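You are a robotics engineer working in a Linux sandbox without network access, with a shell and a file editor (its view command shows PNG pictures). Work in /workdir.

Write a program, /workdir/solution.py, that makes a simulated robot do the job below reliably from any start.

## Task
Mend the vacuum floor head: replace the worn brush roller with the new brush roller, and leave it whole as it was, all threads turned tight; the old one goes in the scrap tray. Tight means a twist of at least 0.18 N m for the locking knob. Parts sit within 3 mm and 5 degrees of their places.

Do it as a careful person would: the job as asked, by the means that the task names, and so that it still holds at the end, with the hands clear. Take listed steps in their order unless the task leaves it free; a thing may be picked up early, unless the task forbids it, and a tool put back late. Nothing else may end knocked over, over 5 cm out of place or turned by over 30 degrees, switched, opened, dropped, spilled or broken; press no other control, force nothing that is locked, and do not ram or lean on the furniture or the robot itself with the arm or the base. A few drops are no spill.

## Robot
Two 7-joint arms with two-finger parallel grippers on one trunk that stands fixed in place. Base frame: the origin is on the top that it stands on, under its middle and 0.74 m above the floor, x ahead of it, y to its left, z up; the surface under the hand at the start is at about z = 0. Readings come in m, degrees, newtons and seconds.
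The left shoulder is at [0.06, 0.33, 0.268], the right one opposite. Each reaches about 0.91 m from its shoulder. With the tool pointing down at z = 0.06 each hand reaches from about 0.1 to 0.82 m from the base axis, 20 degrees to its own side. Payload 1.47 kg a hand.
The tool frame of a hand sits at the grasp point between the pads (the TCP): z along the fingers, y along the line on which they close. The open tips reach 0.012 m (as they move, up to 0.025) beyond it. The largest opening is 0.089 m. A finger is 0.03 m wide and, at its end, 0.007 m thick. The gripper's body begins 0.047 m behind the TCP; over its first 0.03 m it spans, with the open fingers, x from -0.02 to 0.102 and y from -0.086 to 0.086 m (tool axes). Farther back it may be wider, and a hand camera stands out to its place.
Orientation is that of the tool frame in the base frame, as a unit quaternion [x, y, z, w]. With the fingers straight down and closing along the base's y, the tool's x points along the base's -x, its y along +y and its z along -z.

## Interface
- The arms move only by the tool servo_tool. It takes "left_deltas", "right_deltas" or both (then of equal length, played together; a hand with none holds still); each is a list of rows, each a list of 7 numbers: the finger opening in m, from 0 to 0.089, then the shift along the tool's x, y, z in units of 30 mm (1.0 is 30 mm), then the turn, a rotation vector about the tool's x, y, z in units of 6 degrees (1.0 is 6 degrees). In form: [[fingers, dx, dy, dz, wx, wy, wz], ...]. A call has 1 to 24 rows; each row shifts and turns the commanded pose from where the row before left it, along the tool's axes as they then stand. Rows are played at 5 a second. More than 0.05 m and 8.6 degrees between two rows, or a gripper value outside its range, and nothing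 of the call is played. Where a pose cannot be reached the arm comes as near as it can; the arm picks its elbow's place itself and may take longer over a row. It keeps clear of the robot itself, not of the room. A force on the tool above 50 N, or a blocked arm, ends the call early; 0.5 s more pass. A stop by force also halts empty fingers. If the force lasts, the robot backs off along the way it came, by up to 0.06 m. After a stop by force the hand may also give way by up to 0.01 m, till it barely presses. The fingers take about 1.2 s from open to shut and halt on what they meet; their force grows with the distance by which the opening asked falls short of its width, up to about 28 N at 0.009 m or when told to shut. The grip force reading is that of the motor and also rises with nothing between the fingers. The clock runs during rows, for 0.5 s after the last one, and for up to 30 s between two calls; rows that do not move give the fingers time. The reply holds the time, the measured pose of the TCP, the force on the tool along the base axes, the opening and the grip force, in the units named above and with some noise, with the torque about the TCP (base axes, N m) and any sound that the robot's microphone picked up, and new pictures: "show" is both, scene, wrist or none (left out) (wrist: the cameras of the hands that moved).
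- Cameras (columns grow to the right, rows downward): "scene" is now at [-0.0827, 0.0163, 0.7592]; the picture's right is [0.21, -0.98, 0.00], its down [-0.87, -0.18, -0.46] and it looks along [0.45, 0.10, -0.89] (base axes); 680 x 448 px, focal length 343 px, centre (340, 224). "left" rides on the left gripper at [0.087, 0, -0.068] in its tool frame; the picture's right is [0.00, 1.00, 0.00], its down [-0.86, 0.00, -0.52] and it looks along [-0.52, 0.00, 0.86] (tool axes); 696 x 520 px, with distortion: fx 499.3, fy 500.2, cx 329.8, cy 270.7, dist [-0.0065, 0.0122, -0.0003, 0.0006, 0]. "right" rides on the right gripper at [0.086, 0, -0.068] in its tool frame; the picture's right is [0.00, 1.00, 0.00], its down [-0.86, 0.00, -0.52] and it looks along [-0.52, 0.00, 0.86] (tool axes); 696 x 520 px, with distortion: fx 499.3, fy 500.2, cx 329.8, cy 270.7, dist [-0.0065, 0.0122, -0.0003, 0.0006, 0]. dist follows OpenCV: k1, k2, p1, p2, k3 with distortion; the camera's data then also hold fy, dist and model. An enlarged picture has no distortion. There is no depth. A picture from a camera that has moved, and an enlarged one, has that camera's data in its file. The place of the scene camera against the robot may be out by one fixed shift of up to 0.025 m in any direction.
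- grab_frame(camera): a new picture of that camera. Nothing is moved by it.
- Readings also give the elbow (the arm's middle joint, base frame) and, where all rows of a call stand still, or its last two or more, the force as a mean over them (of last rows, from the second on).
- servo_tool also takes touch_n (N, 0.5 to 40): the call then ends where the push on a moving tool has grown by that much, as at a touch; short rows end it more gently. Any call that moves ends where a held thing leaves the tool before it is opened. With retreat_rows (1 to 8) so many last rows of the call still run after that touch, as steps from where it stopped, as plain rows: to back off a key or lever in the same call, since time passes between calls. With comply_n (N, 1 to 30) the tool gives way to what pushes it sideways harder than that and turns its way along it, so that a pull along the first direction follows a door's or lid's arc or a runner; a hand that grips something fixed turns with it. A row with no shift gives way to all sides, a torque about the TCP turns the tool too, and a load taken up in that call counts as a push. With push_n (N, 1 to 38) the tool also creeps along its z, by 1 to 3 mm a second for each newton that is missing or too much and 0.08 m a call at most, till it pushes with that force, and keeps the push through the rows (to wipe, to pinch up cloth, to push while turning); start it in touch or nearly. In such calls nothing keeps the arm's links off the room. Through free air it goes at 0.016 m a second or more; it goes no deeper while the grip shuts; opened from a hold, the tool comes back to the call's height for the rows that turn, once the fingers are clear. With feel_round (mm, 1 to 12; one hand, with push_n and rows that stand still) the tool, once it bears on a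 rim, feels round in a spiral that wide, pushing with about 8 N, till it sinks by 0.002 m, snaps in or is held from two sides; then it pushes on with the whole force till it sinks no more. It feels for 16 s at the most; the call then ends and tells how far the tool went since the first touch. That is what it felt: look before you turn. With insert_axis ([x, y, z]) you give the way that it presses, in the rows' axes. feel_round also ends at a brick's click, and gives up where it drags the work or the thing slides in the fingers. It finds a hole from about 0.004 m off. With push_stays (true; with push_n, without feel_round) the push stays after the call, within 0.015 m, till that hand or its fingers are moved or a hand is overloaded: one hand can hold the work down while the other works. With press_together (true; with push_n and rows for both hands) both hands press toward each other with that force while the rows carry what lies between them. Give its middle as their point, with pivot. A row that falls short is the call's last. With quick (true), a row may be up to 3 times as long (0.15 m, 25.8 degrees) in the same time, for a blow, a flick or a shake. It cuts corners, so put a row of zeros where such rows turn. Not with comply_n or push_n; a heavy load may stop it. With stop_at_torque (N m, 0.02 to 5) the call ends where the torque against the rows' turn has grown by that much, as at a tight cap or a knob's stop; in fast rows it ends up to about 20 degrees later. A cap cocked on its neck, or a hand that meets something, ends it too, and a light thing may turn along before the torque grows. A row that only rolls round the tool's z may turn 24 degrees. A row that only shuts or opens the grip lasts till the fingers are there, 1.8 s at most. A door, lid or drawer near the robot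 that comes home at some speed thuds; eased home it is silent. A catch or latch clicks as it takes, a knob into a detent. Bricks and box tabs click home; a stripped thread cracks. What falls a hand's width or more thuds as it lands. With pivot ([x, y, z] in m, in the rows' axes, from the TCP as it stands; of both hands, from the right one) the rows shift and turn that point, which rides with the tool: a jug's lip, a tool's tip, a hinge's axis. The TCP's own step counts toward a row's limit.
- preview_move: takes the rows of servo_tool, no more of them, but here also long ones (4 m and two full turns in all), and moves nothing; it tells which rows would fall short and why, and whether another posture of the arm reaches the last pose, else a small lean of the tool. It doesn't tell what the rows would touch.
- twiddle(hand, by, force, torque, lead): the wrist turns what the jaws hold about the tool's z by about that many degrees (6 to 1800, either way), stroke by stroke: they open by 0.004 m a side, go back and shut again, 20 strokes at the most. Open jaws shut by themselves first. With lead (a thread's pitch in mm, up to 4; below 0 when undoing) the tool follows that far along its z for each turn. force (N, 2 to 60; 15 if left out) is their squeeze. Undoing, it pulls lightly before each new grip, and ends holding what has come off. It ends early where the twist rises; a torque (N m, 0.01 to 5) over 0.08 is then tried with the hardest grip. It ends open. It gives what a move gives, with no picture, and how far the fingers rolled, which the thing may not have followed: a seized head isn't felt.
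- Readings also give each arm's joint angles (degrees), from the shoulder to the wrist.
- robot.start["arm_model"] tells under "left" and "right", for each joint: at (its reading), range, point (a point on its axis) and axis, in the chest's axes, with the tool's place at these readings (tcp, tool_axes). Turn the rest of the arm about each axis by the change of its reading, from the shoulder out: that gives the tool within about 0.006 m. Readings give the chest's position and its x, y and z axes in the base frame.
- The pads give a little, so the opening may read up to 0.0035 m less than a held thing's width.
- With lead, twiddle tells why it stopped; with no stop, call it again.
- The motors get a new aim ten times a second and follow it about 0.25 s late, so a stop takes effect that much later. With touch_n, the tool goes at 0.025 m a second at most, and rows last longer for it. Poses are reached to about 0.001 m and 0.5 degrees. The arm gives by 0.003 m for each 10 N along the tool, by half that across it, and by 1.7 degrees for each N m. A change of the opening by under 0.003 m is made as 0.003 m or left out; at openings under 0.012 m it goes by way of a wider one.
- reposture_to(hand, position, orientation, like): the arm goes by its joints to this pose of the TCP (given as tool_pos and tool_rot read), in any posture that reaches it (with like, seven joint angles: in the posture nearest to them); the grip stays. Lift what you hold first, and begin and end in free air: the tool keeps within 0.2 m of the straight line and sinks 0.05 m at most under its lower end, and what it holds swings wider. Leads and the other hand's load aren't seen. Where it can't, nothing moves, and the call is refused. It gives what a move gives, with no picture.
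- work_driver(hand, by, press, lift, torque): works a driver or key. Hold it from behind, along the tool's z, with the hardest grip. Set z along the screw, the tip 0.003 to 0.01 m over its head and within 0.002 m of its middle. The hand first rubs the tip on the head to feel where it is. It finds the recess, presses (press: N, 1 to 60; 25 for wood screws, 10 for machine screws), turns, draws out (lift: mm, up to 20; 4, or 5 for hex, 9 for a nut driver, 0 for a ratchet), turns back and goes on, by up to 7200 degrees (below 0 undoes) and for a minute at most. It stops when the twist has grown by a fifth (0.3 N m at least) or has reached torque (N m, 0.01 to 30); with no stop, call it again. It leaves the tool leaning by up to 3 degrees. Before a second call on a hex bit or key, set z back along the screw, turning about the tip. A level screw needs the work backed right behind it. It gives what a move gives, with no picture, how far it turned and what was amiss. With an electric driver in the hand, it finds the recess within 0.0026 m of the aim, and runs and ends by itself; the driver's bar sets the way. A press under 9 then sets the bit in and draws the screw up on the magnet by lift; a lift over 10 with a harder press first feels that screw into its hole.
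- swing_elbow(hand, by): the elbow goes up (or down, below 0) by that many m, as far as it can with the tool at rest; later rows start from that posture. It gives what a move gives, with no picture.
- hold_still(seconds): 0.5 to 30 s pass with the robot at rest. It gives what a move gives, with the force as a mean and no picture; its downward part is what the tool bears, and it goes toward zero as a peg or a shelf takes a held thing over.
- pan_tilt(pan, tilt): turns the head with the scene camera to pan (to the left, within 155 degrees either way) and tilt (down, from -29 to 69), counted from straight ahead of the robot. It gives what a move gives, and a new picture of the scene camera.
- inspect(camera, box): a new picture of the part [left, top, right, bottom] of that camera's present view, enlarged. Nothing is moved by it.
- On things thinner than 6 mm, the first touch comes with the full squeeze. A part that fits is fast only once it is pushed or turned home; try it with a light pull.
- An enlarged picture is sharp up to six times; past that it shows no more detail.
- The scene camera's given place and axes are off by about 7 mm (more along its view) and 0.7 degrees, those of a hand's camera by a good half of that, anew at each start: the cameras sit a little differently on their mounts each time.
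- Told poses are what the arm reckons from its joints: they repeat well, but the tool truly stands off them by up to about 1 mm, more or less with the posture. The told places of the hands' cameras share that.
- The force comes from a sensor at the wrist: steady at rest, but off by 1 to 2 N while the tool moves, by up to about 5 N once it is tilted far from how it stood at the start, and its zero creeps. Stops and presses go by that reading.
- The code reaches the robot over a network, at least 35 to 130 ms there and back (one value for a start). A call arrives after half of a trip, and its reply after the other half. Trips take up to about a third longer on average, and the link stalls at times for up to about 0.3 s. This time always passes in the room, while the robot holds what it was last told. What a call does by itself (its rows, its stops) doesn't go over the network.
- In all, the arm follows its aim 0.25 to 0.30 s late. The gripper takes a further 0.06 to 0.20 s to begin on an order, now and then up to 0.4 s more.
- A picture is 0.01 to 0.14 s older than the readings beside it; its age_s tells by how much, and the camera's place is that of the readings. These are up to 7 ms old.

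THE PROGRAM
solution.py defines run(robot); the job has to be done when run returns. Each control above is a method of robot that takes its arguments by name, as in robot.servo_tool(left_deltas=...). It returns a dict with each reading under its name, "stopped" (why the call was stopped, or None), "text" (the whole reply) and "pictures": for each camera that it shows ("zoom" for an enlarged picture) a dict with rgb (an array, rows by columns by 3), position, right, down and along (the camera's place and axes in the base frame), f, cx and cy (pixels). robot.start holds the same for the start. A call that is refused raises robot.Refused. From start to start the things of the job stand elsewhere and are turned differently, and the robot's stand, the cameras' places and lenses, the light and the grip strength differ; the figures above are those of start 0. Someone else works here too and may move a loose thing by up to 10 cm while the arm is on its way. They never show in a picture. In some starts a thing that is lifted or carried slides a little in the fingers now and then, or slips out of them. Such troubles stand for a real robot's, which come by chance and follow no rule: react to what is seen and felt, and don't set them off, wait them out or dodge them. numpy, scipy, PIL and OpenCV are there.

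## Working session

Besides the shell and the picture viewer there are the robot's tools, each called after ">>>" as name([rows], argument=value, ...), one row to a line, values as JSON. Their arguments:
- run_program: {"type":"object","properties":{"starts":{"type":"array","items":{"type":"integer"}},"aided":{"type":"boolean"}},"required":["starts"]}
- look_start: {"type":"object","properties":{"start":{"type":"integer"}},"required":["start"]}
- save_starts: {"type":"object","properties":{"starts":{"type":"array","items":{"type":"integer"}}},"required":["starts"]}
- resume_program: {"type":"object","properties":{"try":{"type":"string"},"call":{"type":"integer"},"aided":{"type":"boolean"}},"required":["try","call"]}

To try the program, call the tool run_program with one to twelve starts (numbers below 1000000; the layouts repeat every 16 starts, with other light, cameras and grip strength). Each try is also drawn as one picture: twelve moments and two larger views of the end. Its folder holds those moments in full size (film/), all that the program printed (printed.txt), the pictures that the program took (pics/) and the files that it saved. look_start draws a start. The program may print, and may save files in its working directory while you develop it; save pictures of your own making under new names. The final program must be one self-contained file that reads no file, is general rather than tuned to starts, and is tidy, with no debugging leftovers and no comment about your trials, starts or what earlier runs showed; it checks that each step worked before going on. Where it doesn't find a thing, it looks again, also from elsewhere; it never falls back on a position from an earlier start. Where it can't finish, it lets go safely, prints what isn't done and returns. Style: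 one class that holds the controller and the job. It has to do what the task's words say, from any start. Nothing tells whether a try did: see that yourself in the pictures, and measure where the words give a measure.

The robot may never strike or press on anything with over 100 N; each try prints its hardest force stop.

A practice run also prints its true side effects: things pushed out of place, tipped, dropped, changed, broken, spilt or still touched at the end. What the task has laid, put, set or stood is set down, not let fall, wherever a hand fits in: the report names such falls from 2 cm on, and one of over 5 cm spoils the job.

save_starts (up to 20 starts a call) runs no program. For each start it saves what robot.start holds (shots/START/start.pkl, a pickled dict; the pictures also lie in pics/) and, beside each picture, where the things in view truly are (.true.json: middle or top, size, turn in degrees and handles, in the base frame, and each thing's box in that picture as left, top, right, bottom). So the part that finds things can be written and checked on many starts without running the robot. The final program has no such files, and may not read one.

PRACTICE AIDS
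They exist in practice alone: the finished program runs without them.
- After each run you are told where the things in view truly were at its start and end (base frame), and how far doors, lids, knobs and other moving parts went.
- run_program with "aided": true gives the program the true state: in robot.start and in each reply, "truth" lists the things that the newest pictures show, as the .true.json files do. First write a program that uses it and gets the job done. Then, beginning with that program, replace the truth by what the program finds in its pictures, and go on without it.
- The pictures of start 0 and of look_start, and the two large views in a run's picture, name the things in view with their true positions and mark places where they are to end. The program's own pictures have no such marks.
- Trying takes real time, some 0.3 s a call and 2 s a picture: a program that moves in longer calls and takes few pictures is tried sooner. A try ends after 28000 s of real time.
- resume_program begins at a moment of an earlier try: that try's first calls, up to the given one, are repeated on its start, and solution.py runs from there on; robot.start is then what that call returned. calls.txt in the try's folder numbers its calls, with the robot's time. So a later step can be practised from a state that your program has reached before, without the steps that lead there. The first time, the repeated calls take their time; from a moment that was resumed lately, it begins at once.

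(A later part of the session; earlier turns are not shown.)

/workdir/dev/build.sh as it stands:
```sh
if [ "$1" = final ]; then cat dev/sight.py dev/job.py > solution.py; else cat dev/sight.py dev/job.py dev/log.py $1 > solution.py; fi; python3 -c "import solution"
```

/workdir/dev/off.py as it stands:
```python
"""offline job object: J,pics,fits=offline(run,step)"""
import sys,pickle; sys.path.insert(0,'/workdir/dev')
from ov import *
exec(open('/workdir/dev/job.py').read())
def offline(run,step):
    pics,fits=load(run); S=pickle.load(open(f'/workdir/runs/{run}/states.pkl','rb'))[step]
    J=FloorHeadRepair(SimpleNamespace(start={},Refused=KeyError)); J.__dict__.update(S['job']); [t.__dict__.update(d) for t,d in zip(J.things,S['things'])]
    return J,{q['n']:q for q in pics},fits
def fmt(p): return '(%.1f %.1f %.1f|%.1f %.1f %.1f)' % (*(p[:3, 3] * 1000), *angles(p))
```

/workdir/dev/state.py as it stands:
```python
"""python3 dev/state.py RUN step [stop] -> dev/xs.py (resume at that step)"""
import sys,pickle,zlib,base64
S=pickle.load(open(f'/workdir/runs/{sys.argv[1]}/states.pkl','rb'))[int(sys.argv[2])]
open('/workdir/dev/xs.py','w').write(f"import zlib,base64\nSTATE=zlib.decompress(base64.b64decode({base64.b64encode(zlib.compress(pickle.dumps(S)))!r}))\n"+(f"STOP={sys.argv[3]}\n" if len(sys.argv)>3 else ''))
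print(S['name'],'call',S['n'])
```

View /tmp/a.png

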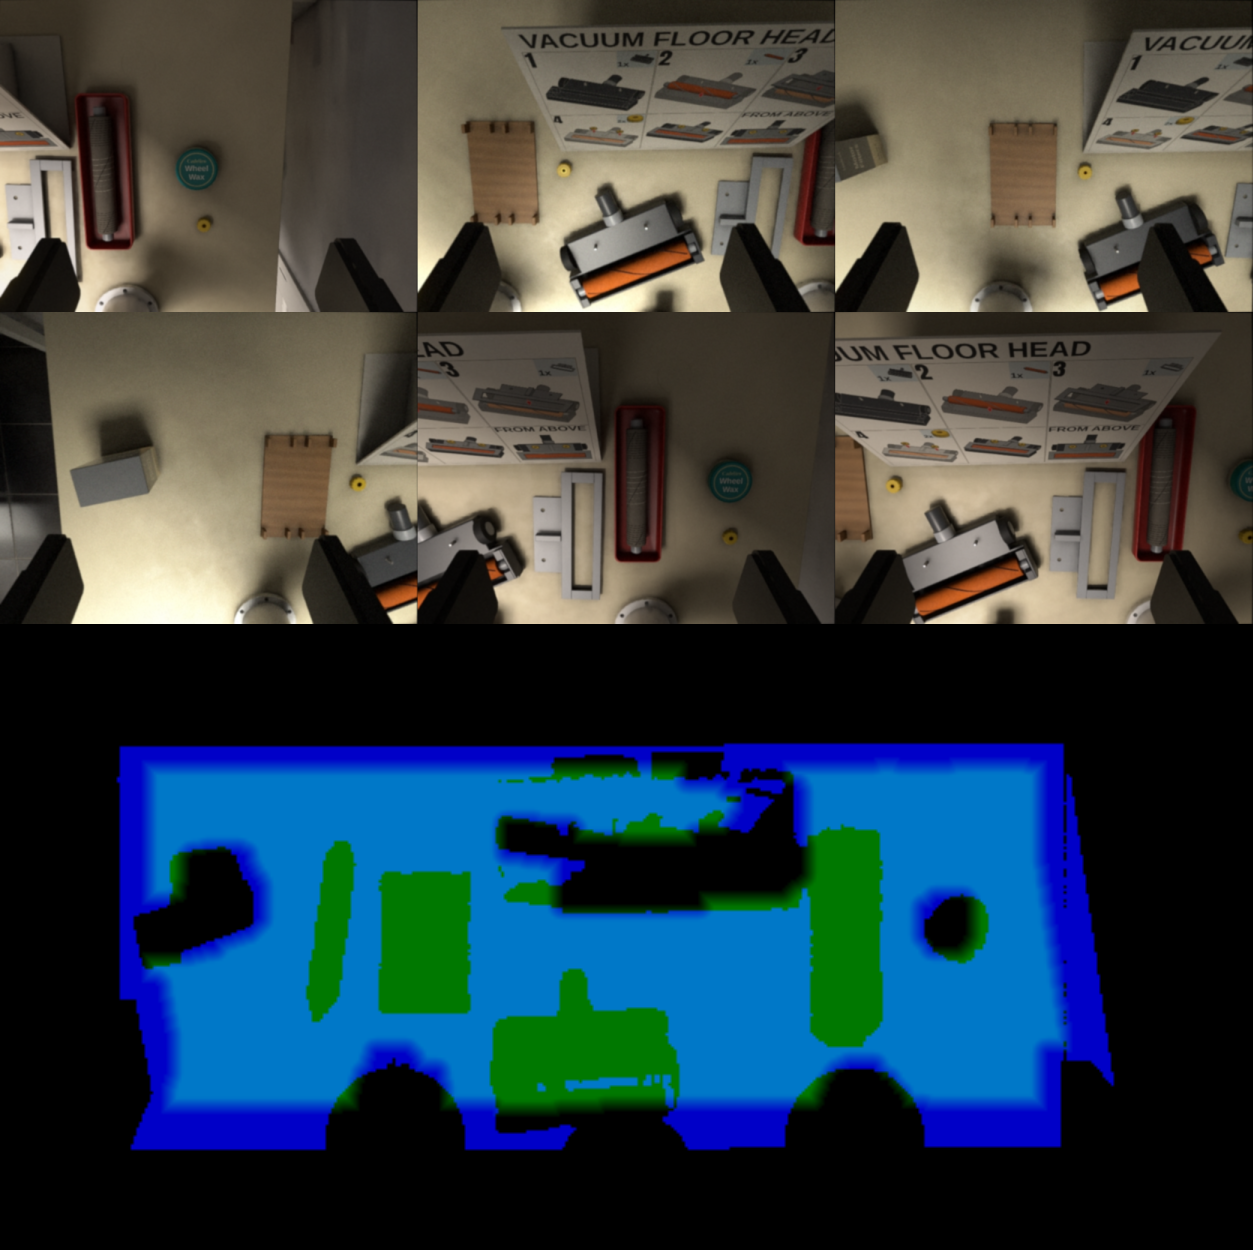

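```bash
cd /workdir && python3 dev/state.py 025_start10 8 && sh dev/build.sh dev/xs.py
```

```text
put the sole plate back call 430
```

>>> resume_program(try="025_start10", call=430, aided=true)

```text
start 10: the program ran to its end; ended at 1193 s after 185 calls; force stops 0; side effects: none; picture: runs/026_start10/film.png
truly, at the start (base frame, m): vacuum floor head middle [0.193, 0.066, 0.024], turned -86.0 degrees; new brush roller middle [0.355, 0.421, 0.018], turned 173.0 degrees; sole plate middle [0.16, 0.063, 0.037], turned -86.0 degrees; locking knob middle [0.202, 0.117, 0.039], turned -86.0 degrees; locking knob middle [0.209, 0.017, 0.039], turned -86.0 degrees; worn brush roller middle [0.13, 0.061, 0.026], turned -86.0 degrees; scrap tray top [0.35, -0.31, 0.004], turned -90.0 degrees; leaflet middle [0.484, -0.032, 0.133], turned -89.0 degrees; brush rest middle [0.34, 0.285, 0.013], turned -90.0 degrees; motor filters box middle [0.38, 0.59, 0.07], turned -78.0 degrees; scrap tray middle [0.35, -0.31, 0.015], turned -90.0 degrees
truly, at the end (base frame, m): vacuum floor head middle [0.215, 0.053, 0.024], turned -73.0 degrees; new brush roller middle [0.154, 0.036, 0.026], turned 107.0 degrees; sole plate middle [0.183, 0.043, 0.037], turned -73.0 degrees; locking knob middle [0.213, 0.105, 0.039], turned -21.0 degrees; locking knob middle [0.241, 0.009, 0.039], turned -18.0 degrees; worn brush roller middle [0.348, -0.306, 0.022], turned 1.0 degrees; scrap tray top [0.35, -0.31, 0.004], turned -90.0 degrees; motor filters box middle [0.38, 0.59, 0.07], turned -78.0 degrees; wheel wax tin lid middle [0.36, -0.47, 0.027], turned -90.0 degrees; wheel wax tin middle [0.36, -0.47, 0.013], turned -90.0 degrees; scrap tray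 middle [0.35, -0.31, 0.015], turned -90.0 degrees
The floor head is mended.
```

```bash
cd /workdir; python3 dev/sum.py 026_start10 | cut -c1-700
```

```text
#0 t0 put the plate back: pick@2 pl.73 pl.76 s-0.1 pl.75 hover@13 pl.63[2 0 1] pl.67[2 0 2] he.66 he.66 s5.0 feel_@18 s-0.3 confi@23 he.70 he.70 pl.89
#25 t815.0 set the 1K on its stud: pick@25 1K.97 1K.99 s-0.5 1K.92 hover@36 1K.99 he.86 s4.4 feel_@41 s-0.9 T
#49 t868.6 turn the 1K tight: pick@49 he.87 he.88 s-0.3 he.73 twist@92 T confi@99 he.78 1K.87
#101 t992.5 set the 2K on its stud: pick@101 2K.88 2K.99 s-0.1 2K.97 hover@112 2K.99 he.96 s5.1 feel_@119 s-0.8 T
#127 t1057.5 turn the 2K tight: pick@127 he.90 he.87 s-0.3 he.64 he.65 twist@173 T confi@181 he.87 2K.93
#183 t1186.3 the hands clear: 
   #185 The head is mended.
      END #185 t1193.3
```

View /workdir/runs/026_start10/film.png

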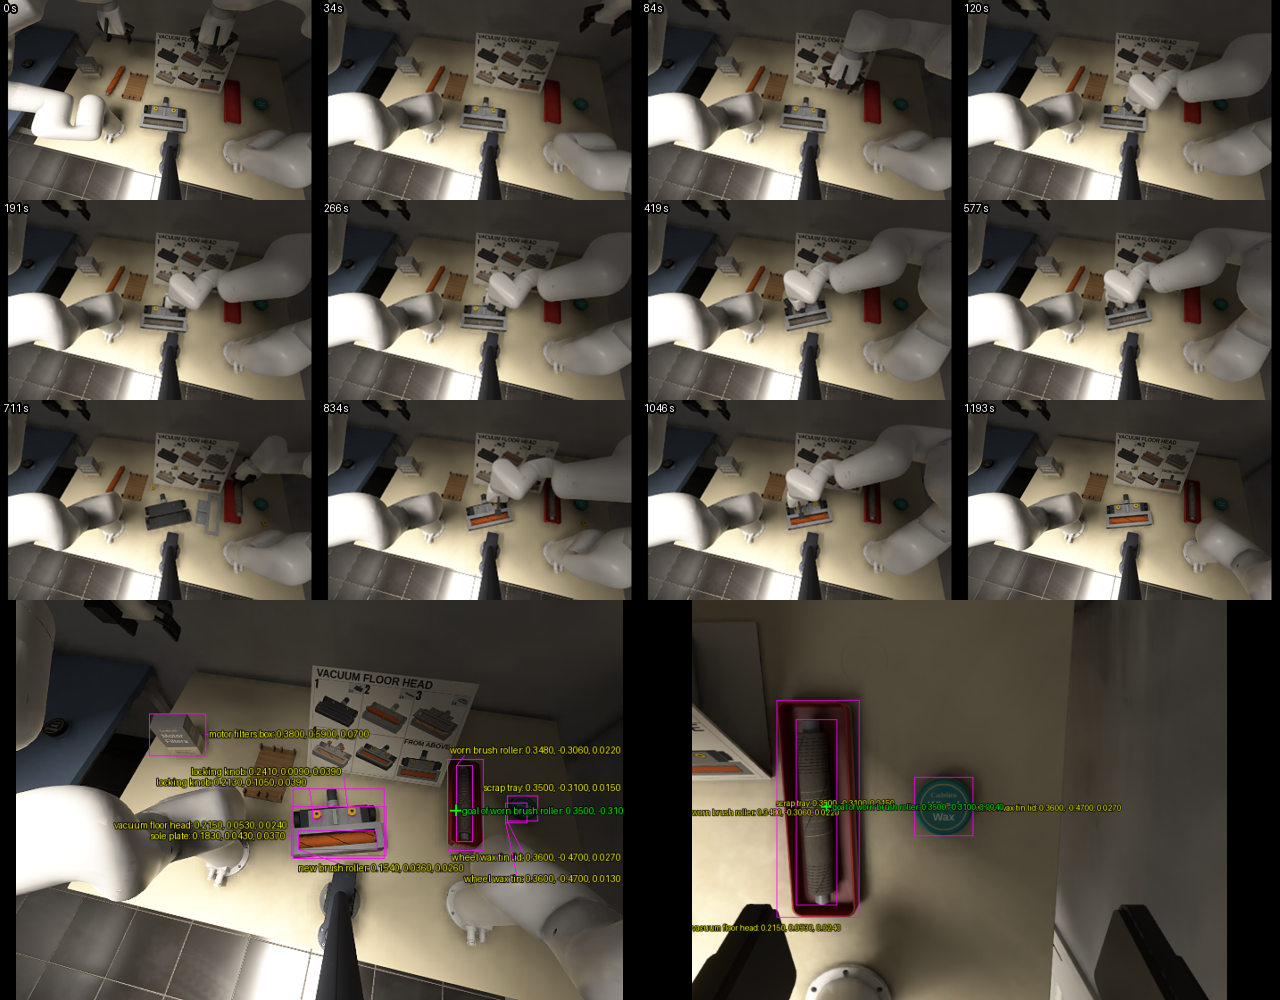

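```bash
cd /workdir && python3 dev/sum.py 026_start10 13 23 | cut -c1-130; python3 dev/sum.py 026_start10 38 62 | cut -c1-130; python3 dev/sum.py 026_start10 84 101| cut -c1-130;  python3 dev/sum.py 026_start10 168 183| cut -c1-130
```

```text
#13 r n2 (251.7 -146.2 100.0|-91.3 0 0.2) e0.7/0.2 F[-1.4 -0.8 -0.2] Mz0 g0.012 J3,7 -6.0,-41.5
> hover plate head
#14 r n16 (218 62.7 169.8|-155.6 0.2 0) e0.3/0.4 F[-0.9 -0.9 0.1] Mz0 g0.012 J3,7 12.5,43
#15 r n2 L (218.2 62.8 169.5|-156.1 0.2 0) e0.5/0.3 F[-1.1 -0.8 0.3] Mz0 g0.012 J3,7 12.5,43.5
> track_held
fit plate v1 m0.63 (231.6 67.9 109.5|23.9 0.7 0.2) moved 2.5 err [2.1 0.4 1.1]
fit plate v1 m0.67 (230.4 67.3 109.4|23.9 2.4 0.2) moved 1.3 err [1.9 0.2 2.3]
in_hand (-12.8 0.8 -60.2|-180 2.6 0.2)
fit head v1 m0.66 (230 67.8 0.0|24.2 0 0) moved 1 err [ 0.5 -0.4 -0. ]
fit head v1 m0.66 (230 67.8 0.0|24.2 0 0) moved 1 err [ 0.5 -0.4 -0. ]
#16 r n3 (215.7 62.3 109.7|-155.9 2.8 0.1) e0.4/0.2 F[-1.0 -0.9 0.1] Mz0 g0.012 J3,7 13.7,47.6
> lower
#17 r n2 (215.9 62 84.1|-155.9 2.6 0.2) e0.7/0 F[-1.3 -1.1 0.4] Mz0 g0.012 J3,7 13.7,49
#18 r n10 {touch_n: 3} (216 62.4 64.5|-155.9 2.8 0.1) e8.0/0.2 F[-1.4 -1.0 1.4] Mz0.01 g0.012 J3,7 13.4,50.4 STOP9 the force on th
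short 5.0
> feel_for_hole
#19 r n3 {push_n: 6 feel_round: 4} (216.4 56.2 59.2|-155.4 1.3 0.2) e8.2/1.6 F[1.9 0.0 5.1] Mz05 g0.012 J3,7 14.2,47.7
short -0.3
> release
#20 r n1 (216.3 55.9 59.1|-155.4 1.3 0.2) e0.3/0 F[-1.3 -1.0 0.8] Mz0 g0.032 J3,7 14.3,47.7
#21 r n3 (213.5 54.6 95.7|-155.3 0.8 0.1) e4.8/0.5 F[-1.2 -1.4 0.9] Mz0 g0.032 J3,7 15.2,45.1
#22 r n2 (213.9 54.9 96.0|-155.4 0.8 0.1) e4.3/0.5 F[-1.3 -1.0 0.8] Mz0.01 g0.032 J3,7 15.2,45.1
#23 r n1 (216.6 56.7 99.1|-155.4 1.3 0.2) e0.5/0 F[-1.4 -1.0 0.5] Mz0 g0.0324 J3,7 15.1,45.4
> confirm plate head
#38 r n2 L (229.8 12.9 119.8|10 0.2 -0.1) e0.5/0.2 F[-1.1 -1.1 0.5] Mz0.01 g0.026 J3,7 12.7,-128.1
> track_held
fit 1K v1 m0.99 (229.6 12.1 90.7|10 0.1 0) moved 1.7 err [-0.4 0.1 0.7]
in_hand (0.7 0 -30.4|0 -0.1 0.1)
fit head v1 m0.86 (229 60.6 0.0|24.8 0 0) moved 0.9 err [ 0.6 -0.7 -0. ]
#39 r n1 (249.3 15.3 110.0|9.9 0.2 -0.1) e0.2/0.2 F[-1.1 -1.1 0.6] Mz0.01 g0.026 J3,7 11.6,-129.6
> lower
#40 r n1 (248.7 14.8 90.5|10 0.2 -0.1) e0.8/0.2 F[-1.2 -1.2 0.5] Mz0 g0.026 J3,7 11.8,-129
#41 r n9 {touch_n: 3} (249 15.7 73.1|10 0.2 -0.2) e7.4/0.3 F[-1.1 -1.1 0.6] Mz0.01 g0.026 J3,7 11.9,-128.3 STOP8 the force on the 
short 4.4
> feel_for_hole
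#42 r n3 {push_n: 6 feel_round: 4} (249.3 16.2 67.8|10.7 0.2 0) e5.3/0.7 F[-2.9 -2.5 6.3] Mz04 g0.026 J3,7 13.1,-128.7
short -0.9
#43 r n2 (249.3 16.2 67.8|9.9 0.2 0) e0.6/0.8 F[-2.4 -1.8 3.8] Mz0.03 g0.026 J3,7 13.1,-128
#44 r n23 {stop_at_torque: 0.1} (248.6 16.3 67.5|97.5 -0.1 -0.1) e0.7/1.2 F[-2.0 -0.4 4.0] Mz0.01 g0.026 J3,7 8.3,144.3
#45 r n2 (248.5 16.3 67.5|97.9 -0.1 -0.1) e1.2/0.9 F[-1.1 -0.3 1.3] Mz04 g0.026 J3,7 8.3,144.1
> is_threaded
#46 r n5 {touch_n: 2.5} (248.5 15.5 67.2|97.9 0 -0.2) e6.3/0.9 F[-2.0 -2.6 1.3] Mz01 g0.026 J3,7 8.3,144.1 STOP3 the force on the 
#47 r n1 (249.5 16.3 67.2|98.4 0 0) e1.3/0.3 F[-1.4 -2.4 -1.5] Mz0.02 g0.026 J3,7 8.3,143.4
-> True
> release
#48 r n1 (249.8 16.8 68.7|98.4 0.1 0.5) e0.8/0.4 F[-1.1 -1.3 0.9] Mz0 g0.038 J3,7 8.3,142.8
#49 r n3 (249.5 16.6 108.4|98.4 0 0.5) e0.4/0.3 F[-1.0 -0.9 0.9] Mz0 g0.038 J3,7 8.7,141.9
> attempt 1K turn the 1K tight
> pick 1K
#50 r n3 (249.8 16.6 170.1|98.4 0.1 0.4) e0.7/0.3 F[-1.1 -1.1 0.6] Mz0 g0.0888 J3,7 8.8,141
#51 r n24 (238.8 10.9 181.7|-82 -0.4 0.1) e1.1/0.5 F[-1.4 -1.0 0.7] Mz01 g0.0888 J3,7 -5.8,-34.2
#52 r n15 (232.4 7.2 189.3|25.1 0 -0.2) e1.0/0.3 F[-1.3 -1.0 0.9] Mz0 g0.0888 J3,7 -17.3,-137.7
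#53 r repos n0 (231.3 6.9 190.1|25 0.2 -0.2) e0.0/0 F[-1.1 -0.9 0.5] Mz0 g0.0888 J3,7 -17.1,-137.4
#54 r n2 L (231.4 6.9 190.0|25 0.2 -0.2) e0.5/0.3 F[-1.1 -1.0 0.6] Mz0 g0.0888 J3,7 -17.1,-137.4
fit head v1 m0.87 (229.5 60.1 0.0|25.7 0 0) moved 0.7 err [ 0.1 -0.4 -0. ]
#55 r n4 (251.9 14.3 112.2|26 -0.1 -0.1) e1.1/0.2 F[-1.3 -0.9 0.7] Mz0 g0.0376 J3,7 -19.2,-143.4
#56 r n2 L (251.4 14.3 112.5|26 -0.2 -0.1) e0.8/0.2 F[-1.2 -0.8 0.6] Mz0 g0.0376 J3,7 -19.2,-143.3
fit head v1 m0.88 (228.9 60.2 0.0|25.7 0 0) moved 0.6 err [-0.5 -0.2 -0. ]
> lower
#57 r n1 (250.7 15.1 92.7|26 -0.1 0) e0.3/0.1 F[-1.1 -1.1 0.8] Mz0 g0.0376 J3,7 -19.0,-144.3
#58 r n10 {touch_n: 3} (250.6 15.4 62.2|26 -0.1 0) e0.4/0.1 F[-0.9 -1.0 0.7] Mz0 g0.0376 J3,7 -18.3,-146.3
short -0.3
#59 r n2 L (250.5 15.4 62.3|26 -0.1 0) e0.3/0.1 F[-1.0 -1.0 0.7] Mz0 g0.0376 J3,7 -18.3,-146.3
fit head v1 m0.73 (228.6 60.3 0.0|25.7 0 0) moved 0.3 err [-0.7 -0.1 -0. ]
#60 r n1 (250.5 15.6 62.4|26.1 -0.2 -0.1) e0.5/0.3 F[-1.6 -0.2 1.1] Mz0.02 g0.026 J3,7 -18.3,-146.3
in_hand (-0.3 0 -30.3|0 0.1 0)
#61 r n24 {stop_at_torque: 0.1} (250.3 14.6 61.8|107.5 -0.1 0.1) e0.6/0.2 F[-1.4 -0.4 -1.1] Mz04 g0.026 J3,7 -31.1,130.4
#62 r n1 {stop_at_torque: 0.1} (250.4 14.9 62.0|95.5 -0.2 0) e0.4/0.3 F[-1.7 -0.8 -1.8] Mz03 g0.026 J3,7 -31.2,142.6
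#84 r n14 (250.5 15.1 63.5|23.2 -0.3 -0.1) e1.0/0.5 F[-1.2 -0.8 0.7] Mz01 g0.0364 J3,7 -16.8,-142.9
#85 r n2 (250.6 15.1 63.5|23 -0.4 -0.1) e1.0/0.5 F[-1.1 -0.9 0.4] Mz01 g0.0364 J3,7 -16.9,-142.6
#86 r n1 (250.8 15 62.3|22.8 0.1 0) e0.4/0.1 F[-1.3 -0.7 0.6] Mz01 g0.0364 J3,7 -16.8,-143.4
#87 r n1 (250.9 15.1 62.4|22.8 0.1 0) e0.4/0.1 F[-0.9 -1.1 1.2] Mz04 g0.0248 J3,7 -16.8,-143.5
#88 r n24 {stop_at_torque: 0.1} (250.1 14.9 62.0|95.3 0.1 0.1) e0.6/0.1 F[-1.5 -0.4 -0.1] Mz03 g0.0248 J3,7 -38.0,141.9
#89 r n1 (250.4 15.5 62.2|95.4 0 0.2) e0.6/0.2 F[-1.1 -1.0 0.8] Mz01 g0.036 J3,7 -37.9,141.8
#90 r n13 (250.4 15.3 63.4|21.4 0.2 -0.1) e0.9/0.4 F[-1.2 -1.1 0.5] Mz0 g0.036 J3,7 -23.5,-142.6
#91 r n1 (250.5 15.2 63.5|21.2 0.2 0) e1.0/0.2 F[-1.0 -1.6 1.1] Mz01 g0.0248 J3,7 -23.5,-142.3
#92 r n24 {stop_at_torque: 0.1} (250.4 14.7 63.3|-146.1 0 -0.1) e1.7/119.1 F[-0.6 -1.0 0.8] Mz-0.19 g0.0248 J3,7 -22.8,25.2 STOP16
> twist_tight
#93 r n2 (250.5 14.9 63.3|-148.4 0 0) e4.4/0.7 F[-2.9 -6.0 11.3] Mz0.23 g0.0248 J3,7 -22.8,27.7
#94 r n2 (251.5 16.7 63.0|-151.5 0.3 -0.1) e5.0/0.6 F[0.7 -3.3 11.1] Mz0.25 g0.0248 J3,7 -22.8,30.8
#95 r n2 (251.6 16.6 62.9|-154.1 0.3 -0.3) e5.5/1 F[0.0 -2.0 10.0] Mz0.27 g0.0248 J3,7 -22.9,33
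#96 r n2 (251.6 16.7 62.7|-157.2 0.3 -0.2) e6.6/0.9 F[-0.2 -2.9 11.9] Mz0.37 g0.0252 J3,7 -22.9,36.1
#97 r n2 (250.1 14.5 62.8|-157.9 0 -0.1) e0.4/0.2 F[-1.4 -0.9 0.9] Mz05 g0.0248 J3,7 -22.9,37
-> True
> release
#98 r n1 (250.1 14.5 62.7|-157.9 0 -0.1) e0.4/0.2 F[-1.3 -1.0 0.8] Mz01 g0.038 J3,7 -22.9,36.9
#99 r n3 (250.2 14.5 102.4|-157.9 0.1 -0.1) e0.4/0.2 F[-0.9 -0.9 0.9] Mz01 g0.038 J3,7 -22.5,40.2
> confirm 1K head
#100 r n4 (268.6 21.9 189.5|-157.9 0 -0.2) e0.7/0.2 F[-1.3 -0.9 0.9] Mz01 g0.0888 J3,7 -21.2,40.5
#101 r n2 L (268.6 22 189.9|-157.9 0.1 -0.1) e0.4/0.2 F[-1.5 -1.1 0.9] Mz01 g0.0888 J3,7 -21.2,40.5
fit head v1 m0.78 (230.9 59.6 0.0|23.9 0 0) moved 2.4 err [ 0.4 -0.5 -0. ]
fit 1K v1 m0.87 (251.2 13.9 31.8|23.9 0 0) moved 0.2 err [ 0.2 -0.1 -0.2]
> attempt 2K set the 2K on its stud
> pick 2K
#168 r n13 (213 106.2 62.7|26.8 -0.4 0) e0.6/0.4 F[-1.7 -1.3 0.3] Mz01 g0.036 J3,7 8.1,-133.3
#169 r n1 (212.8 106.7 63.2|26.8 -0.5 0.1) e0.7/0.5 F[-1.5 -0.4 0.7] Mz0 g0.0256 J3,7 8.1,-133.2
#170 r n24 {stop_at_torque: 0.1} (212.9 106.5 62.4|155.9 0.2 0.1) e0.7/46.3 F[-1.6 -1.1 0.3] Mz-0.15 g0.0252 J3,7 -21.6,88.4 STOP2
#171 r n1 (212.9 106.5 62.4|156.6 0.1 0.1) e0.0/0.7 F[-1.3 -1.2 0.2] Mz01 g0.0364 J3,7 -21.5,87.9
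#172 r n5 (212.3 106.7 62.3|-115.5 -0.1 0.4) e0.4/0.8 F[-1.3 -1.3 0.0] Mz01 g0.0364 J3,7 -6.7,4.8
#173 r n1 (212.6 106.7 62.3|-115.7 -0.2 0.3) e0.2/0.6 F[-1.3 -1.2 0.4] Mz0.06 g0.0256 J3,7 -6.8,4.9
> twist_tight
#174 r n2 (213 107.2 62.2|-118.2 0 0.4) e4.2/1.2 F[-2.4 -4.4 9.0] Mz0.1 g0.0256 J3,7 -10.3,6.5
#175 r n2 (213.2 107.4 61.9|-121.6 0.1 0.2) e5.1/0.7 F[-1.8 -4.3 9.8] Mz0.04 g0.0252 J3,7 -10.6,9.4
#176 r n2 (213.5 107.7 61.7|-124.6 0.3 -0.1) e6.1/0.7 F[-1.7 -5.4 11.7] Mz0.11 g0.0248 J3,7 -10.8,11.9
#177 r n2 (213.4 108 61.6|-127.2 0.4 0.1) e6.5/1.1 F[-2.0 -4.9 11.7] Mz0.26 g0.0248 J3,7 -11.2,14.8
#178 r n2 (213.6 108.1 61.4|-130.1 0.2 0.2) e7.1/1.2 F[-1.2 -6.2 13.8] Mz0.3 g0.0248 J3,7 -11.6,17.6
#179 r n2 (212.7 106.8 61.4|-130.6 0 0.3) e0.1/0.7 F[-0.6 0.6 0.8] Mz0.09 g0.0248 J3,7 -11.5,18.1
-> True
> release
#180 r n1 (212.6 106.6 61.3|-130.6 0 0.3) e0.1/0.7 F[-1.4 -1.4 0.3] Mz02 g0.038 J3,7 -11.5,18.1
#181 r n3 (212.7 106.6 101.4|-130.6 0 0.3) e0.1/0.7 F[-1.3 -1.3 0.0] Mz01 g0.038 J3,7 -11.6,19.5
> confirm 2K head
#182 r n4 (238.4 137 190.6|-130.6 0.2 0.2) e0.9/0.7 F[-1.3 -1.3 0.1] Mz01 g0.0884 J3,7 -11.4,18.5
#183 r n2 L (238 137.1 189.8|-130.6 0.2 0.2) e1.1/0.7 F[-1.4 -1.2 0.2] Mz01 g0.0884 J3,7 -11.4,18.5
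fit head v1 m0.87 (227.2 56.6 0.0|17 0 0) moved 5.8 err [ 0.2 -0.1 -0. ]
fit 2K v1 m0.93 (212.6 104.4 31.5|17 0 0) moved 0.5 err [-0.4 -0.6 -0.5]
> attempt move the hands clear
```

```bash
cd /workdir && sh dev/build.sh
```

```text
(no output)
```

>>> run_program(starts=[0,1,2,3,4,5,6,7,8,11,12,14], aided=true)

```text
start 0: the program ran to its end; ended at 907 s after 454 calls; force stops 0; side effects: none; picture: runs/027_start0/film.png
truly, at the start (base frame, m): vacuum floor head middle [0.306, 0.059, 0.024], turned -137.0 degrees; new brush roller middle [0.344, 0.428, 0.018], turned -146.0 degrees; sole plate middle [0.284, 0.083, 0.037], turned -137.0 degrees; locking knob middle [0.352, 0.084, 0.039], turned -137.0 degrees; locking knob middle [0.278, 0.016, 0.039], turned -137.0 degrees; worn brush roller middle [0.264, 0.105, 0.026], turned -137.0 degrees; scrap tray top [0.4, -0.26, 0.004], turned -90.0 degrees; brush rest middle [0.412, 0.333, 0.013], turned -84.0 degrees; scrap tray middle [0.4, -0.26, 0.015], turned -90.0 degrees; motor filters box middle [0.43, 0.64, 0.07], turned -78.0 degrees; leaflet middle [0.655, 0.117, 0.133], turned -90.0 degrees; wheel wax tin lid middle [0.41, -0.42, 0.027], turned -90.0 degrees; wheel wax tin middle [0.41, -0.42, 0.013], turned -90.0 degrees
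truly, at the end (base frame, m): vacuum floor head middle [0.303, 0.062, 0.024], turned -136.0 degrees; new brush roller middle [0.259, 0.108, 0.026], turned -136.0 degrees; sole plate middle [0.279, 0.087, 0.037], turned -136.0 degrees; locking knob middle [0.347, 0.088, 0.039], turned 118.0 degrees; locking knob middle [0.275, 0.019, 0.039], turned -50.0 degrees; worn brush roller middle [0.4, -0.265, 0.022], turned 180.0 degrees; scrap tray top [0.4, -0.26, 0.004], turned -90.0 degrees; motor filters box middle [0.43, 0.64, 0.07], turned -78.0 degrees; wheel wax tin lid middle [0.41, -0.42, 0.027], turned -90.0 degrees; wheel wax tin middle [0.41, -0.42, 0.013], turned -90.0 degrees; brush rest middle [0.412, 0.333, 0.013], turned -84.0 degrees
The floor head is mended.

start 1: the program ran to its end; ended at 903 s after 445 calls; force stops 0; side effects: none; picture: runs/027_start1/film.png
truly, at the start (base frame, m): vacuum floor head middle [0.396, 0.097, 0.024], turned -99.0 degrees; new brush roller middle [0.239, 0.385, 0.024], turned 102.0 degrees; sole plate middle [0.363, 0.102, 0.037], turned -99.0 degrees; locking knob middle [0.416, 0.145, 0.039], turned -99.0 degrees; locking knob middle [0.401, 0.046, 0.039], turned -99.0 degrees; worn brush roller middle [0.334, 0.107, 0.026], turned -99.0 degrees; scrap tray top [0.4, -0.26, 0.004], turned -90.0 degrees; brush rest middle [0.266, 0.317, 0.013], turned -91.0 degrees; leaflet middle [0.66, 0.199, 0.133], turned -91.0 degrees; scrap tray middle [0.4, -0.26, 0.015], turned -90.0 degrees
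truly, at the end (base frame, m): vacuum floor head middle [0.393, 0.098, 0.024], turned -104.0 degrees; new brush roller middle [0.333, 0.112, 0.026], turned -104.0 degrees; sole plate middle [0.36, 0.106, 0.037], turned -104.0 degrees; locking knob middle [0.417, 0.144, 0.039], turned -122.0 degrees; locking knob middle [0.394, 0.047, 0.039], turned 0.0 degrees; worn brush roller middle [0.4, -0.264, 0.022], turned 180.0 degrees; scrap tray top [0.4, -0.26, 0.004], turned -90.0 degrees; motor filters box middle [0.43, 0.64, 0.07], turned -78.0 degrees; wheel wax tin lid middle [0.41, -0.42, 0.027], turned -90.0 degrees; wheel wax tin middle [0.41, -0.42, 0.013], turned -90.0 degrees
The floor head is mended.

start 2: the program ran to its end; ended at 902 s after 465 calls; force stops 0; side effects: none; picture: runs/027_start2/film.png
truly, at the start (base frame, m): vacuum floor head middle [0.301, 0.09, 0.024], turned -133.0 degrees; new brush roller middle [0.37, 0.495, 0.018], turned -154.0 degrees; sole plate middle [0.277, 0.113, 0.037], turned -133.0 degrees; locking knob middle [0.345, 0.118, 0.039], turned -133.0 degrees; locking knob middle [0.276, 0.045, 0.039], turned -133.0 degrees; worn brush roller middle [0.255, 0.133, 0.026], turned -133.0 degrees; scrap tray top [0.4, -0.26, 0.004], turned -90.0 degrees; leaflet middle [0.61, 0.039, 0.133], turned -86.0 degrees; brush rest middle [0.39, 0.335, 0.013], turned -90.0 degrees; scrap tray middle [0.4, -0.26, 0.015], turned -90.0 degrees; motor filters box middle [0.43, 0.64, 0.07], turned -78.0 degrees
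truly, at the end (base frame, m): vacuum floor head middle [0.3, 0.092, 0.024], turned -133.0 degrees; new brush roller middle [0.255, 0.135, 0.026], turned 46.0 degrees; sole plate middle [0.275, 0.115, 0.037], turned -133.0 degrees; locking knob middle [0.344, 0.119, 0.039], turned 72.0 degrees; locking knob middle [0.275, 0.047, 0.039], turned 84.0 degrees; worn brush roller middle [0.4, -0.264, 0.022], turned 180.0 degrees; scrap tray top [0.4, -0.26, 0.004], turned -90.0 degrees; motor filters box middle [0.43, 0.64, 0.07], turned -78.0 degrees; wheel wax tin lid middle [0.41, -0.42, 0.027], turned -90.0 degrees; wheel wax tin middle [0.41, -0.42, 0.013], turned -90.0 degrees; brush rest middle [0.39, 0.335, 0.013], turned -90.0 degrees
The floor head is mended.

start 3: the program ran to its end; ended at 904 s after 451 calls; force stops 0; side effects: none; picture: runs/027_start3/film.png
truly, at the start (base frame, m): vacuum floor head middle [0.308, 0.078, 0.024], turned -128.0 degrees; sole plate middle [0.282, 0.099, 0.037], turned -128.0 degrees; locking knob middle [0.349, 0.11, 0.039], turned -128.0 degrees; locking knob middle [0.287, 0.031, 0.039], turned -128.0 degrees; worn brush roller middle [0.258, 0.117, 0.026], turned -128.0 degrees; scrap tray top [0.35, -0.26, 0.004], turned -90.0 degrees; motor filters box middle [0.38, 0.64, 0.07], turned -78.0 degrees; brush rest middle [0.34, 0.335, 0.013], turned -90.0 degrees; scrap tray middle [0.35, -0.26, 0.015], turned -90.0 degrees; leaflet middle [0.622, 0.147, 0.133], turned -90.0 degrees; wheel wax tin lid middle [0.36, -0.42, 0.027], turned -90.0 degrees; wheel wax tin middle [0.36, -0.42, 0.013], turned -90.0 degrees
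truly, at the end (base frame, m): vacuum floor head middle [0.304, 0.085, 0.024], turned -128.0 degrees; new brush roller middle [0.254, 0.122, 0.026], turned -128.0 degrees; sole plate middle [0.277, 0.105, 0.037], turned -128.0 degrees; locking knob middle [0.345, 0.116, 0.039], turned 114.0 degrees; locking knob middle [0.284, 0.037, 0.039], turned 67.0 degrees; worn brush roller middle [0.347, -0.265, 0.022], turned 180.0 degrees; scrap tray top [0.35, -0.26, 0.004], turned -90.0 degrees; motor filters box middle [0.38, 0.64, 0.07], turned -78.0 degrees; wheel wax tin lid middle [0.36, -0.42, 0.027], turned -90.0 degrees; wheel wax tin middle [0.36, -0.42, 0.013], turned -90.0 degrees; brush rest middle [0.34, 0.335, 0.013], turned -90.0 degrees
The floor head is mended.

start 4: the program ran to its end; ended at 849 s after 456 calls; force stops 0; side effects: none; picture: runs/027_start4/film.png
truly, at the start (base frame, m): vacuum floor head middle [0.332, 0.113, 0.024], turned -100.0 degrees; new brush roller middle [0.311, 0.447, 0.022], turned 131.0 degrees; sole plate middle [0.299, 0.119, 0.037], turned -100.0 degrees; locking knob middle [0.353, 0.16, 0.039], turned -100.0 degrees; locking knob middle [0.336, 0.062, 0.039], turned -100.0 degrees; worn brush roller middle [0.27, 0.124, 0.026], turned -100.0 degrees; scrap tray top [0.4, -0.26, 0.004], turned -90.0 degrees; brush rest middle [0.373, 0.338, 0.013], turned -89.0 degrees; leaflet middle [0.632, 0.208, 0.133], turned -100.0 degrees; motor filters box middle [0.43, 0.64, 0.07], turned -78.0 degrees; scrap tray middle [0.4, -0.26, 0.015], turned -90.0 degrees
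truly, at the end (base frame, m): vacuum floor head middle [0.331, 0.112, 0.024], turned -98.0 degrees; new brush roller middle [0.268, 0.12, 0.026], turned 82.0 degrees; sole plate middle [0.298, 0.117, 0.037], turned -98.0 degrees; locking knob middle [0.157, 0.108, 0.007], turned -105.0 degrees; locking knob middle [0.336, 0.061, 0.044], turned 137.0 degrees; worn brush roller middle [0.401, -0.257, 0.022], turned -180.0 degrees; scrap tray top [0.4, -0.26, 0.004], turned -90.0 degrees; motor filters box middle [0.43, 0.64, 0.07], turned -78.0 degrees; wheel wax tin lid middle [0.41, -0.42, 0.027], turned -90.0 degrees; wheel wax tin middle [0.41, -0.42, 0.013], turned -90.0 degrees; brush rest middle [0.373, 0.338, 0.013], turned -89.0 degrees
While trying to turn the first locking knob tight: the floor head isn't where it was
While trying to turn the first locking knob tight: the floor head isn't where it was
Not done: turn the first locking knob tight; set the second locking knob on its stud; turn the second locking knob tight

start 5: the program ran to its end; ended at 892 s after 453 calls; force stops 0; side effects: none; picture: runs/027_start5/film.png
truly, at the start (base frame, m): vacuum floor head middle [0.189, 0.065, 0.024], turned -86.0 degrees; new brush roller middle [0.381, 0.202, 0.022], turned 103.0 degrees; sole plate middle [0.155, 0.062, 0.037], turned -86.0 degrees; locking knob middle [0.197, 0.115, 0.039], turned -86.0 degrees; locking knob middle [0.205, 0.016, 0.039], turned -86.0 degrees; worn brush roller middle [0.126, 0.06, 0.026], turned -86.0 degrees; scrap tray top [0.35, -0.26, 0.004], turned -90.0 degrees; leaflet middle [0.579, 0.104, 0.133], turned -92.0 degrees; brush rest middle [0.325, 0.306, 0.013], turned -85.0 degrees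; scrap tray middle [0.35, -0.26, 0.015], turned -90.0 degrees
truly, at the end (base frame, m): vacuum floor head middle [0.182, 0.058, 0.024], turned -91.0 degrees; new brush roller middle [0.12, 0.058, 0.026], turned -91.0 degrees; sole plate middle [0.148, 0.058, 0.037], turned -91.0 degrees; locking knob middle [0.195, 0.108, 0.039], turned -133.0 degrees; locking knob middle [0.194, 0.008, 0.039], turned -108.0 degrees; worn brush roller middle [0.349, -0.255, 0.022], turned 0.0 degrees; scrap tray top [0.35, -0.261, 0.004], turned -90.0 degrees; motor filters box middle [0.38, 0.64, 0.07], turned -78.0 degrees; wheel wax tin lid middle [0.36, -0.42, 0.027], turned -90.0 degrees; wheel wax tin middle [0.36, -0.42, 0.013], turned -90.0 degrees
While trying to set the first locking knob on its stud: the first locking knob isn't where it was
The floor head is mended.

start 6: the program ran to its end; ended at 959 s after 484 calls; force stops 0; side effects: none; picture: runs/027_start6/film.png
truly, at the start (base frame, m): vacuum floor head middle [0.2, 0.099, 0.024], turned -66.0 degrees; new brush roller middle [0.341, 0.471, 0.018], turned 148.0 degrees; sole plate middle [0.17, 0.085, 0.037], turned -66.0 degrees; locking knob middle [0.191, 0.15, 0.039], turned -66.0 degrees; locking knob middle [0.232, 0.059, 0.039], turned -66.0 degrees; worn brush roller middle [0.143, 0.073, 0.026], turned -66.0 degrees; scrap tray top [0.3, -0.26, 0.004], turned -90.0 degrees; leaflet middle [0.574, 0.087, 0.133], turned -89.0 degrees; motor filters box middle [0.33, 0.64, 0.07], turned -78.0 degrees; brush rest middle [0.29, 0.335, 0.013], turned -90.0 degrees
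truly, at the end (base frame, m): vacuum floor head middle [0.193, 0.104, 0.024], turned -68.0 degrees; new brush roller middle [0.135, 0.081, 0.026], turned 112.0 degrees; sole plate middle [0.162, 0.092, 0.037], turned -68.0 degrees; locking knob middle [0.186, 0.155, 0.039], turned 148.0 degrees; locking knob middle [0.223, 0.062, 0.039], turned -143.0 degrees; worn brush roller middle [0.301, -0.257, 0.022], turned 0.0 degrees; scrap tray top [0.3, -0.26, 0.004], turned -90.0 degrees; motor filters box middle [0.33, 0.64, 0.07], turned -78.0 degrees; wheel wax tin lid middle [0.31, -0.42, 0.027], turned -90.0 degrees; wheel wax tin middle [0.31, -0.42, 0.013], turned -90.0 degrees; brush rest middle [0.29, 0.335, 0.013], turned -90.0 degrees
REFUSED reposture_to it found no way there; nothing moved
While trying to turn the second locking knob tight: the hand doesn't get there
The floor head is mended.

start 7: the program ran to its end; ended at 867 s after 457 calls; force stops 0; side effects: none; picture: runs/027_start7/film.png
truly, at the start (base frame, m): vacuum floor head middle [0.234, 0.079, 0.024], turned -81.0 degrees; new brush roller middle [0.371, 0.403, 0.023], turned -113.0 degrees; sole plate middle [0.201, 0.074, 0.037], turned -81.0 degrees; locking knob middle [0.238, 0.131, 0.039], turned -81.0 degrees; locking knob middle [0.255, 0.032, 0.039], turned -81.0 degrees; worn brush roller middle [0.172, 0.069, 0.026], turned -81.0 degrees; scrap tray top [0.3, -0.26, 0.004], turned -90.0 degrees; brush rest middle [0.296, 0.337, 0.013], turned -101.0 degrees; leaflet middle [0.56, 0.085, 0.133], turned -87.0 degrees; motor filters box middle [0.33, 0.64, 0.07], turned -78.0 degrees; scrap tray middle [0.3, -0.26, 0.015], turned -90.0 degrees
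truly, at the end (base frame, m): vacuum floor head middle [0.229, 0.076, 0.024], turned -88.0 degrees; new brush roller middle [0.165, 0.075, 0.026], turned -88.0 degrees; sole plate middle [0.196, 0.074, 0.037], turned -88.0 degrees; locking knob middle [0.239, 0.126, 0.039], turned 126.0 degrees; locking knob middle [0.243, 0.026, 0.039], turned 0.0 degrees; worn brush roller middle [0.299, -0.255, 0.022], turned 0.0 degrees; scrap tray top [0.3, -0.26, 0.004], turned -90.0 degrees; motor filters box middle [0.33, 0.64, 0.07], turned -78.0 degrees; wheel wax tin lid middle [0.31, -0.42, 0.027], turned -90.0 degrees; wheel wax tin middle [0.31, -0.42, 0.013], turned -90.0 degrees; brush rest middle [0.296, 0.337, 0.013], turned -101.0 degrees
The floor head is mended.

start 8: the program ran to its end; ended at 887 s after 462 calls; force stops 0; side effects: none; picture: runs/027_start8/film.png
truly, at the start (base frame, m): vacuum floor head middle [0.313, -0.375, 0.024], turned -55.0 degrees; new brush roller middle [0.241, 0.099, 0.022], turned 84.0 degrees; sole plate middle [0.285, -0.394, 0.037], turned -55.0 degrees; locking knob middle [0.294, -0.327, 0.039], turned -55.0 degrees; locking knob middle [0.352, -0.409, 0.039], turned -55.0 degrees; worn brush roller middle [0.261, -0.411, 0.026], turned -55.0 degrees; scrap tray top [0.35, -0.61, 0.004], turned -90.0 degrees; brush rest middle [0.275, 0.002, 0.013], turned -60.0 degrees; motor filters box middle [0.38, 0.29, 0.07], turned -78.0 degrees; leaflet middle [0.585, -0.307, 0.133], turned -91.0 degrees; wheel wax tin lid middle [0.36, -0.77, 0.027], turned -90.0 degrees; wheel wax tin middle [0.36, -0.77, 0.013], turned -90.0 degrees
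truly, at the end (base frame, m): vacuum floor head middle [0.31, -0.365, 0.024], turned -54.0 degrees; new brush roller middle [0.259, -0.4, 0.026], turned -54.0 degrees; sole plate middle [0.282, -0.384, 0.037], turned -54.0 degrees; locking knob middle [0.291, -0.317, 0.039], turned 83.0 degrees; locking knob middle [0.349, -0.398, 0.039], turned -47.0 degrees; worn brush roller middle [0.35, -0.606, 0.022], turned 0.0 degrees; scrap tray top [0.35, -0.61, 0.004], turned -90.0 degrees; motor filters box middle [0.38, 0.29, 0.07], turned -78.0 degrees; leaflet middle [0.585, -0.307, 0.133], turned -91.0 degrees; scrap tray middle [0.35, -0.61, 0.015], turned -90.0 degrees
While trying to lay the new roller in its seats: the roller doesn't go into its seats
The floor head is mended.

start 11: the program ran to its end; ended at 874 s after 456 calls; force stops 0; side effects: none; picture: runs/027_start11/film.png
truly, at the start (base frame, m): vacuum floor head middle [0.309, 0.067, 0.024], turned -128.0 degrees; new brush roller middle [0.296, 0.47, 0.018], turned 5.0 degrees; sole plate middle [0.283, 0.087, 0.037], turned -128.0 degrees; locking knob middle [0.35, 0.098, 0.039], turned -128.0 degrees; locking knob middle [0.288, 0.02, 0.039], turned -128.0 degrees; worn brush roller middle [0.26, 0.106, 0.026], turned -128.0 degrees; scrap tray top [0.4, -0.26, 0.004], turned -90.0 degrees; leaflet middle [0.577, 0.02, 0.133], turned -90.0 degrees; motor filters box middle [0.43, 0.64, 0.07], turned -78.0 degrees; brush rest middle [0.39, 0.335, 0.013], turned -90.0 degrees; scrap tray middle [0.4, -0.26, 0.015], turned -90.0 degrees; wheel wax tin lid middle [0.41, -0.42, 0.027], turned -90.0 degrees
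truly, at the end (base frame, m): vacuum floor head middle [0.304, 0.071, 0.024], turned -138.0 degrees; new brush roller middle [0.263, 0.118, 0.026], turned 42.0 degrees; sole plate middle [0.282, 0.096, 0.037], turned -138.0 degrees; locking knob middle [0.349, 0.095, 0.039], turned -117.0 degrees; locking knob middle [0.275, 0.028, 0.039], turned 2.0 degrees; worn brush roller middle [0.403, -0.266, 0.022], turned -180.0 degrees; scrap tray top [0.4, -0.26, 0.004], turned -90.0 degrees; motor filters box middle [0.43, 0.64, 0.07], turned -78.0 degrees; wheel wax tin lid middle [0.41, -0.42, 0.027], turned -90.0 degrees; wheel wax tin middle [0.41, -0.42, 0.013], turned -90.0 degrees; brush rest middle [0.39, 0.335, 0.013], turned -90.0 degrees
The floor head is mended.

start 12: the program ran to its end; ended at 970 s after 494 calls; force stops 0; side effects: none; picture: runs/027_start12/film.png
truly, at the start (base frame, m): vacuum floor head middle [0.248, 0.191, 0.024], turned -99.0 degrees; new brush roller middle [0.416, 0.541, 0.021], turned -167.0 degrees; sole plate middle [0.215, 0.196, 0.037], turned -99.0 degrees; locking knob middle [0.268, 0.238, 0.039], turned -99.0 degrees; locking knob middle [0.252, 0.139, 0.039], turned -99.0 degrees; worn brush roller middle [0.185, 0.201, 0.026], turned -99.0 degrees; scrap tray top [0.43, 0.115, 0.004], turned 180.0 degrees; scrap tray middle [0.43, 0.115, 0.015], turned 180.0 degrees; brush rest middle [0.358, 0.456, 0.013], turned -104.0 degrees; leaflet middle [0.627, 0.239, 0.133], turned -83.0 degrees; motor filters box middle [0.43, 0.74, 0.07], turned -78.0 degrees; wheel wax tin lid middle [0.41, -0.32, 0.027], turned -90.0 degrees; wheel wax tin middle [0.41, -0.32, 0.013], turned -90.0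 degrees
truly, at the end (base frame, m): vacuum floor head middle [0.244, 0.197, 0.024], turned -97.0 degrees; new brush roller middle [0.182, 0.204, 0.026], turned 82.0 degrees; sole plate middle [0.212, 0.201, 0.037], turned -97.0 degrees; locking knob middle [0.263, 0.245, 0.039], turned 129.0 degrees; locking knob middle [0.25, 0.146, 0.039], turned 134.0 degrees; worn brush roller middle [0.424, 0.109, 0.022], turned 90.0 degrees; scrap tray top [0.43, 0.115, 0.004], turned 180.0 degrees; brush rest middle [0.358, 0.456, 0.013], turned -104.0 degrees; wheel wax tin lid middle [0.41, -0.32, 0.027], turned -90.0 degrees; wheel wax tin middle [0.41, -0.32, 0.013], turned -90.0 degrees; motor filters box middle [0.43, 0.74, 0.07], turned -78.0 degrees
While trying to lay the new roller in its seats: the roller doesn't go into its seats
The floor head is mended.

start 14: the program ran to its end; ended at 925 s after 499 calls; force stops 1, the hardest at 50 N; side effects: none; picture: runs/027_start14/film.png
truly, at the start (base frame, m): vacuum floor head middle [0.257, 0.061, 0.024], turned -115.0 degrees; new brush roller middle [0.137, 0.444, 0.018], turned -9.0 degrees; sole plate middle [0.227, 0.075, 0.037], turned -115.0 degrees; locking knob middle [0.289, 0.101, 0.039], turned -115.0 degrees; locking knob middle [0.248, 0.01, 0.039], turned -115.0 degrees; worn brush roller middle [0.2, 0.087, 0.026], turned -115.0 degrees; scrap tray top [0.3, -0.26, 0.004], turned -90.0 degrees; leaflet middle [0.519, 0.176, 0.133], turned -90.0 degrees; brush rest middle [0.29, 0.335, 0.013], turned -90.0 degrees; scrap tray middle [0.3, -0.26, 0.015], turned -90.0 degrees; motor filters box middle [0.33, 0.64, 0.07], turned -78.0 degrees
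truly, at the end (base frame, m): vacuum floor head middle [0.263, 0.062, 0.024], turned -113.0 degrees; new brush roller middle [0.205, 0.087, 0.026], turned 67.0 degrees; sole plate middle [0.232, 0.076, 0.037], turned -114.0 degrees; locking knob middle [0.255, 0.011, 0.039], turned -11.0 degrees; locking knob middle [0.184, -0.16, 0.007], turned -27.0 degrees; worn brush roller middle [0.302, -0.256, 0.022], turned 180.0 degrees; scrap tray top [0.3, -0.26, 0.004], turned -90.0 degrees; motor filters box middle [0.33, 0.64, 0.07], turned -78.0 degrees; wheel wax tin lid middle [0.31, -0.42, 0.027], turned -90.0 degrees; wheel wax tin middle [0.31, -0.42, 0.013], turned -90.0 degrees; brush rest middle [0.29, 0.335, 0.013], turned -90.0 degrees
REFUSED reposture_to it found no way there; nothing moved
While trying to set the second locking knob on its stud: the hand doesn't get there
Not done: set the second locking knob on its stud; turn the second locking knob tight
```

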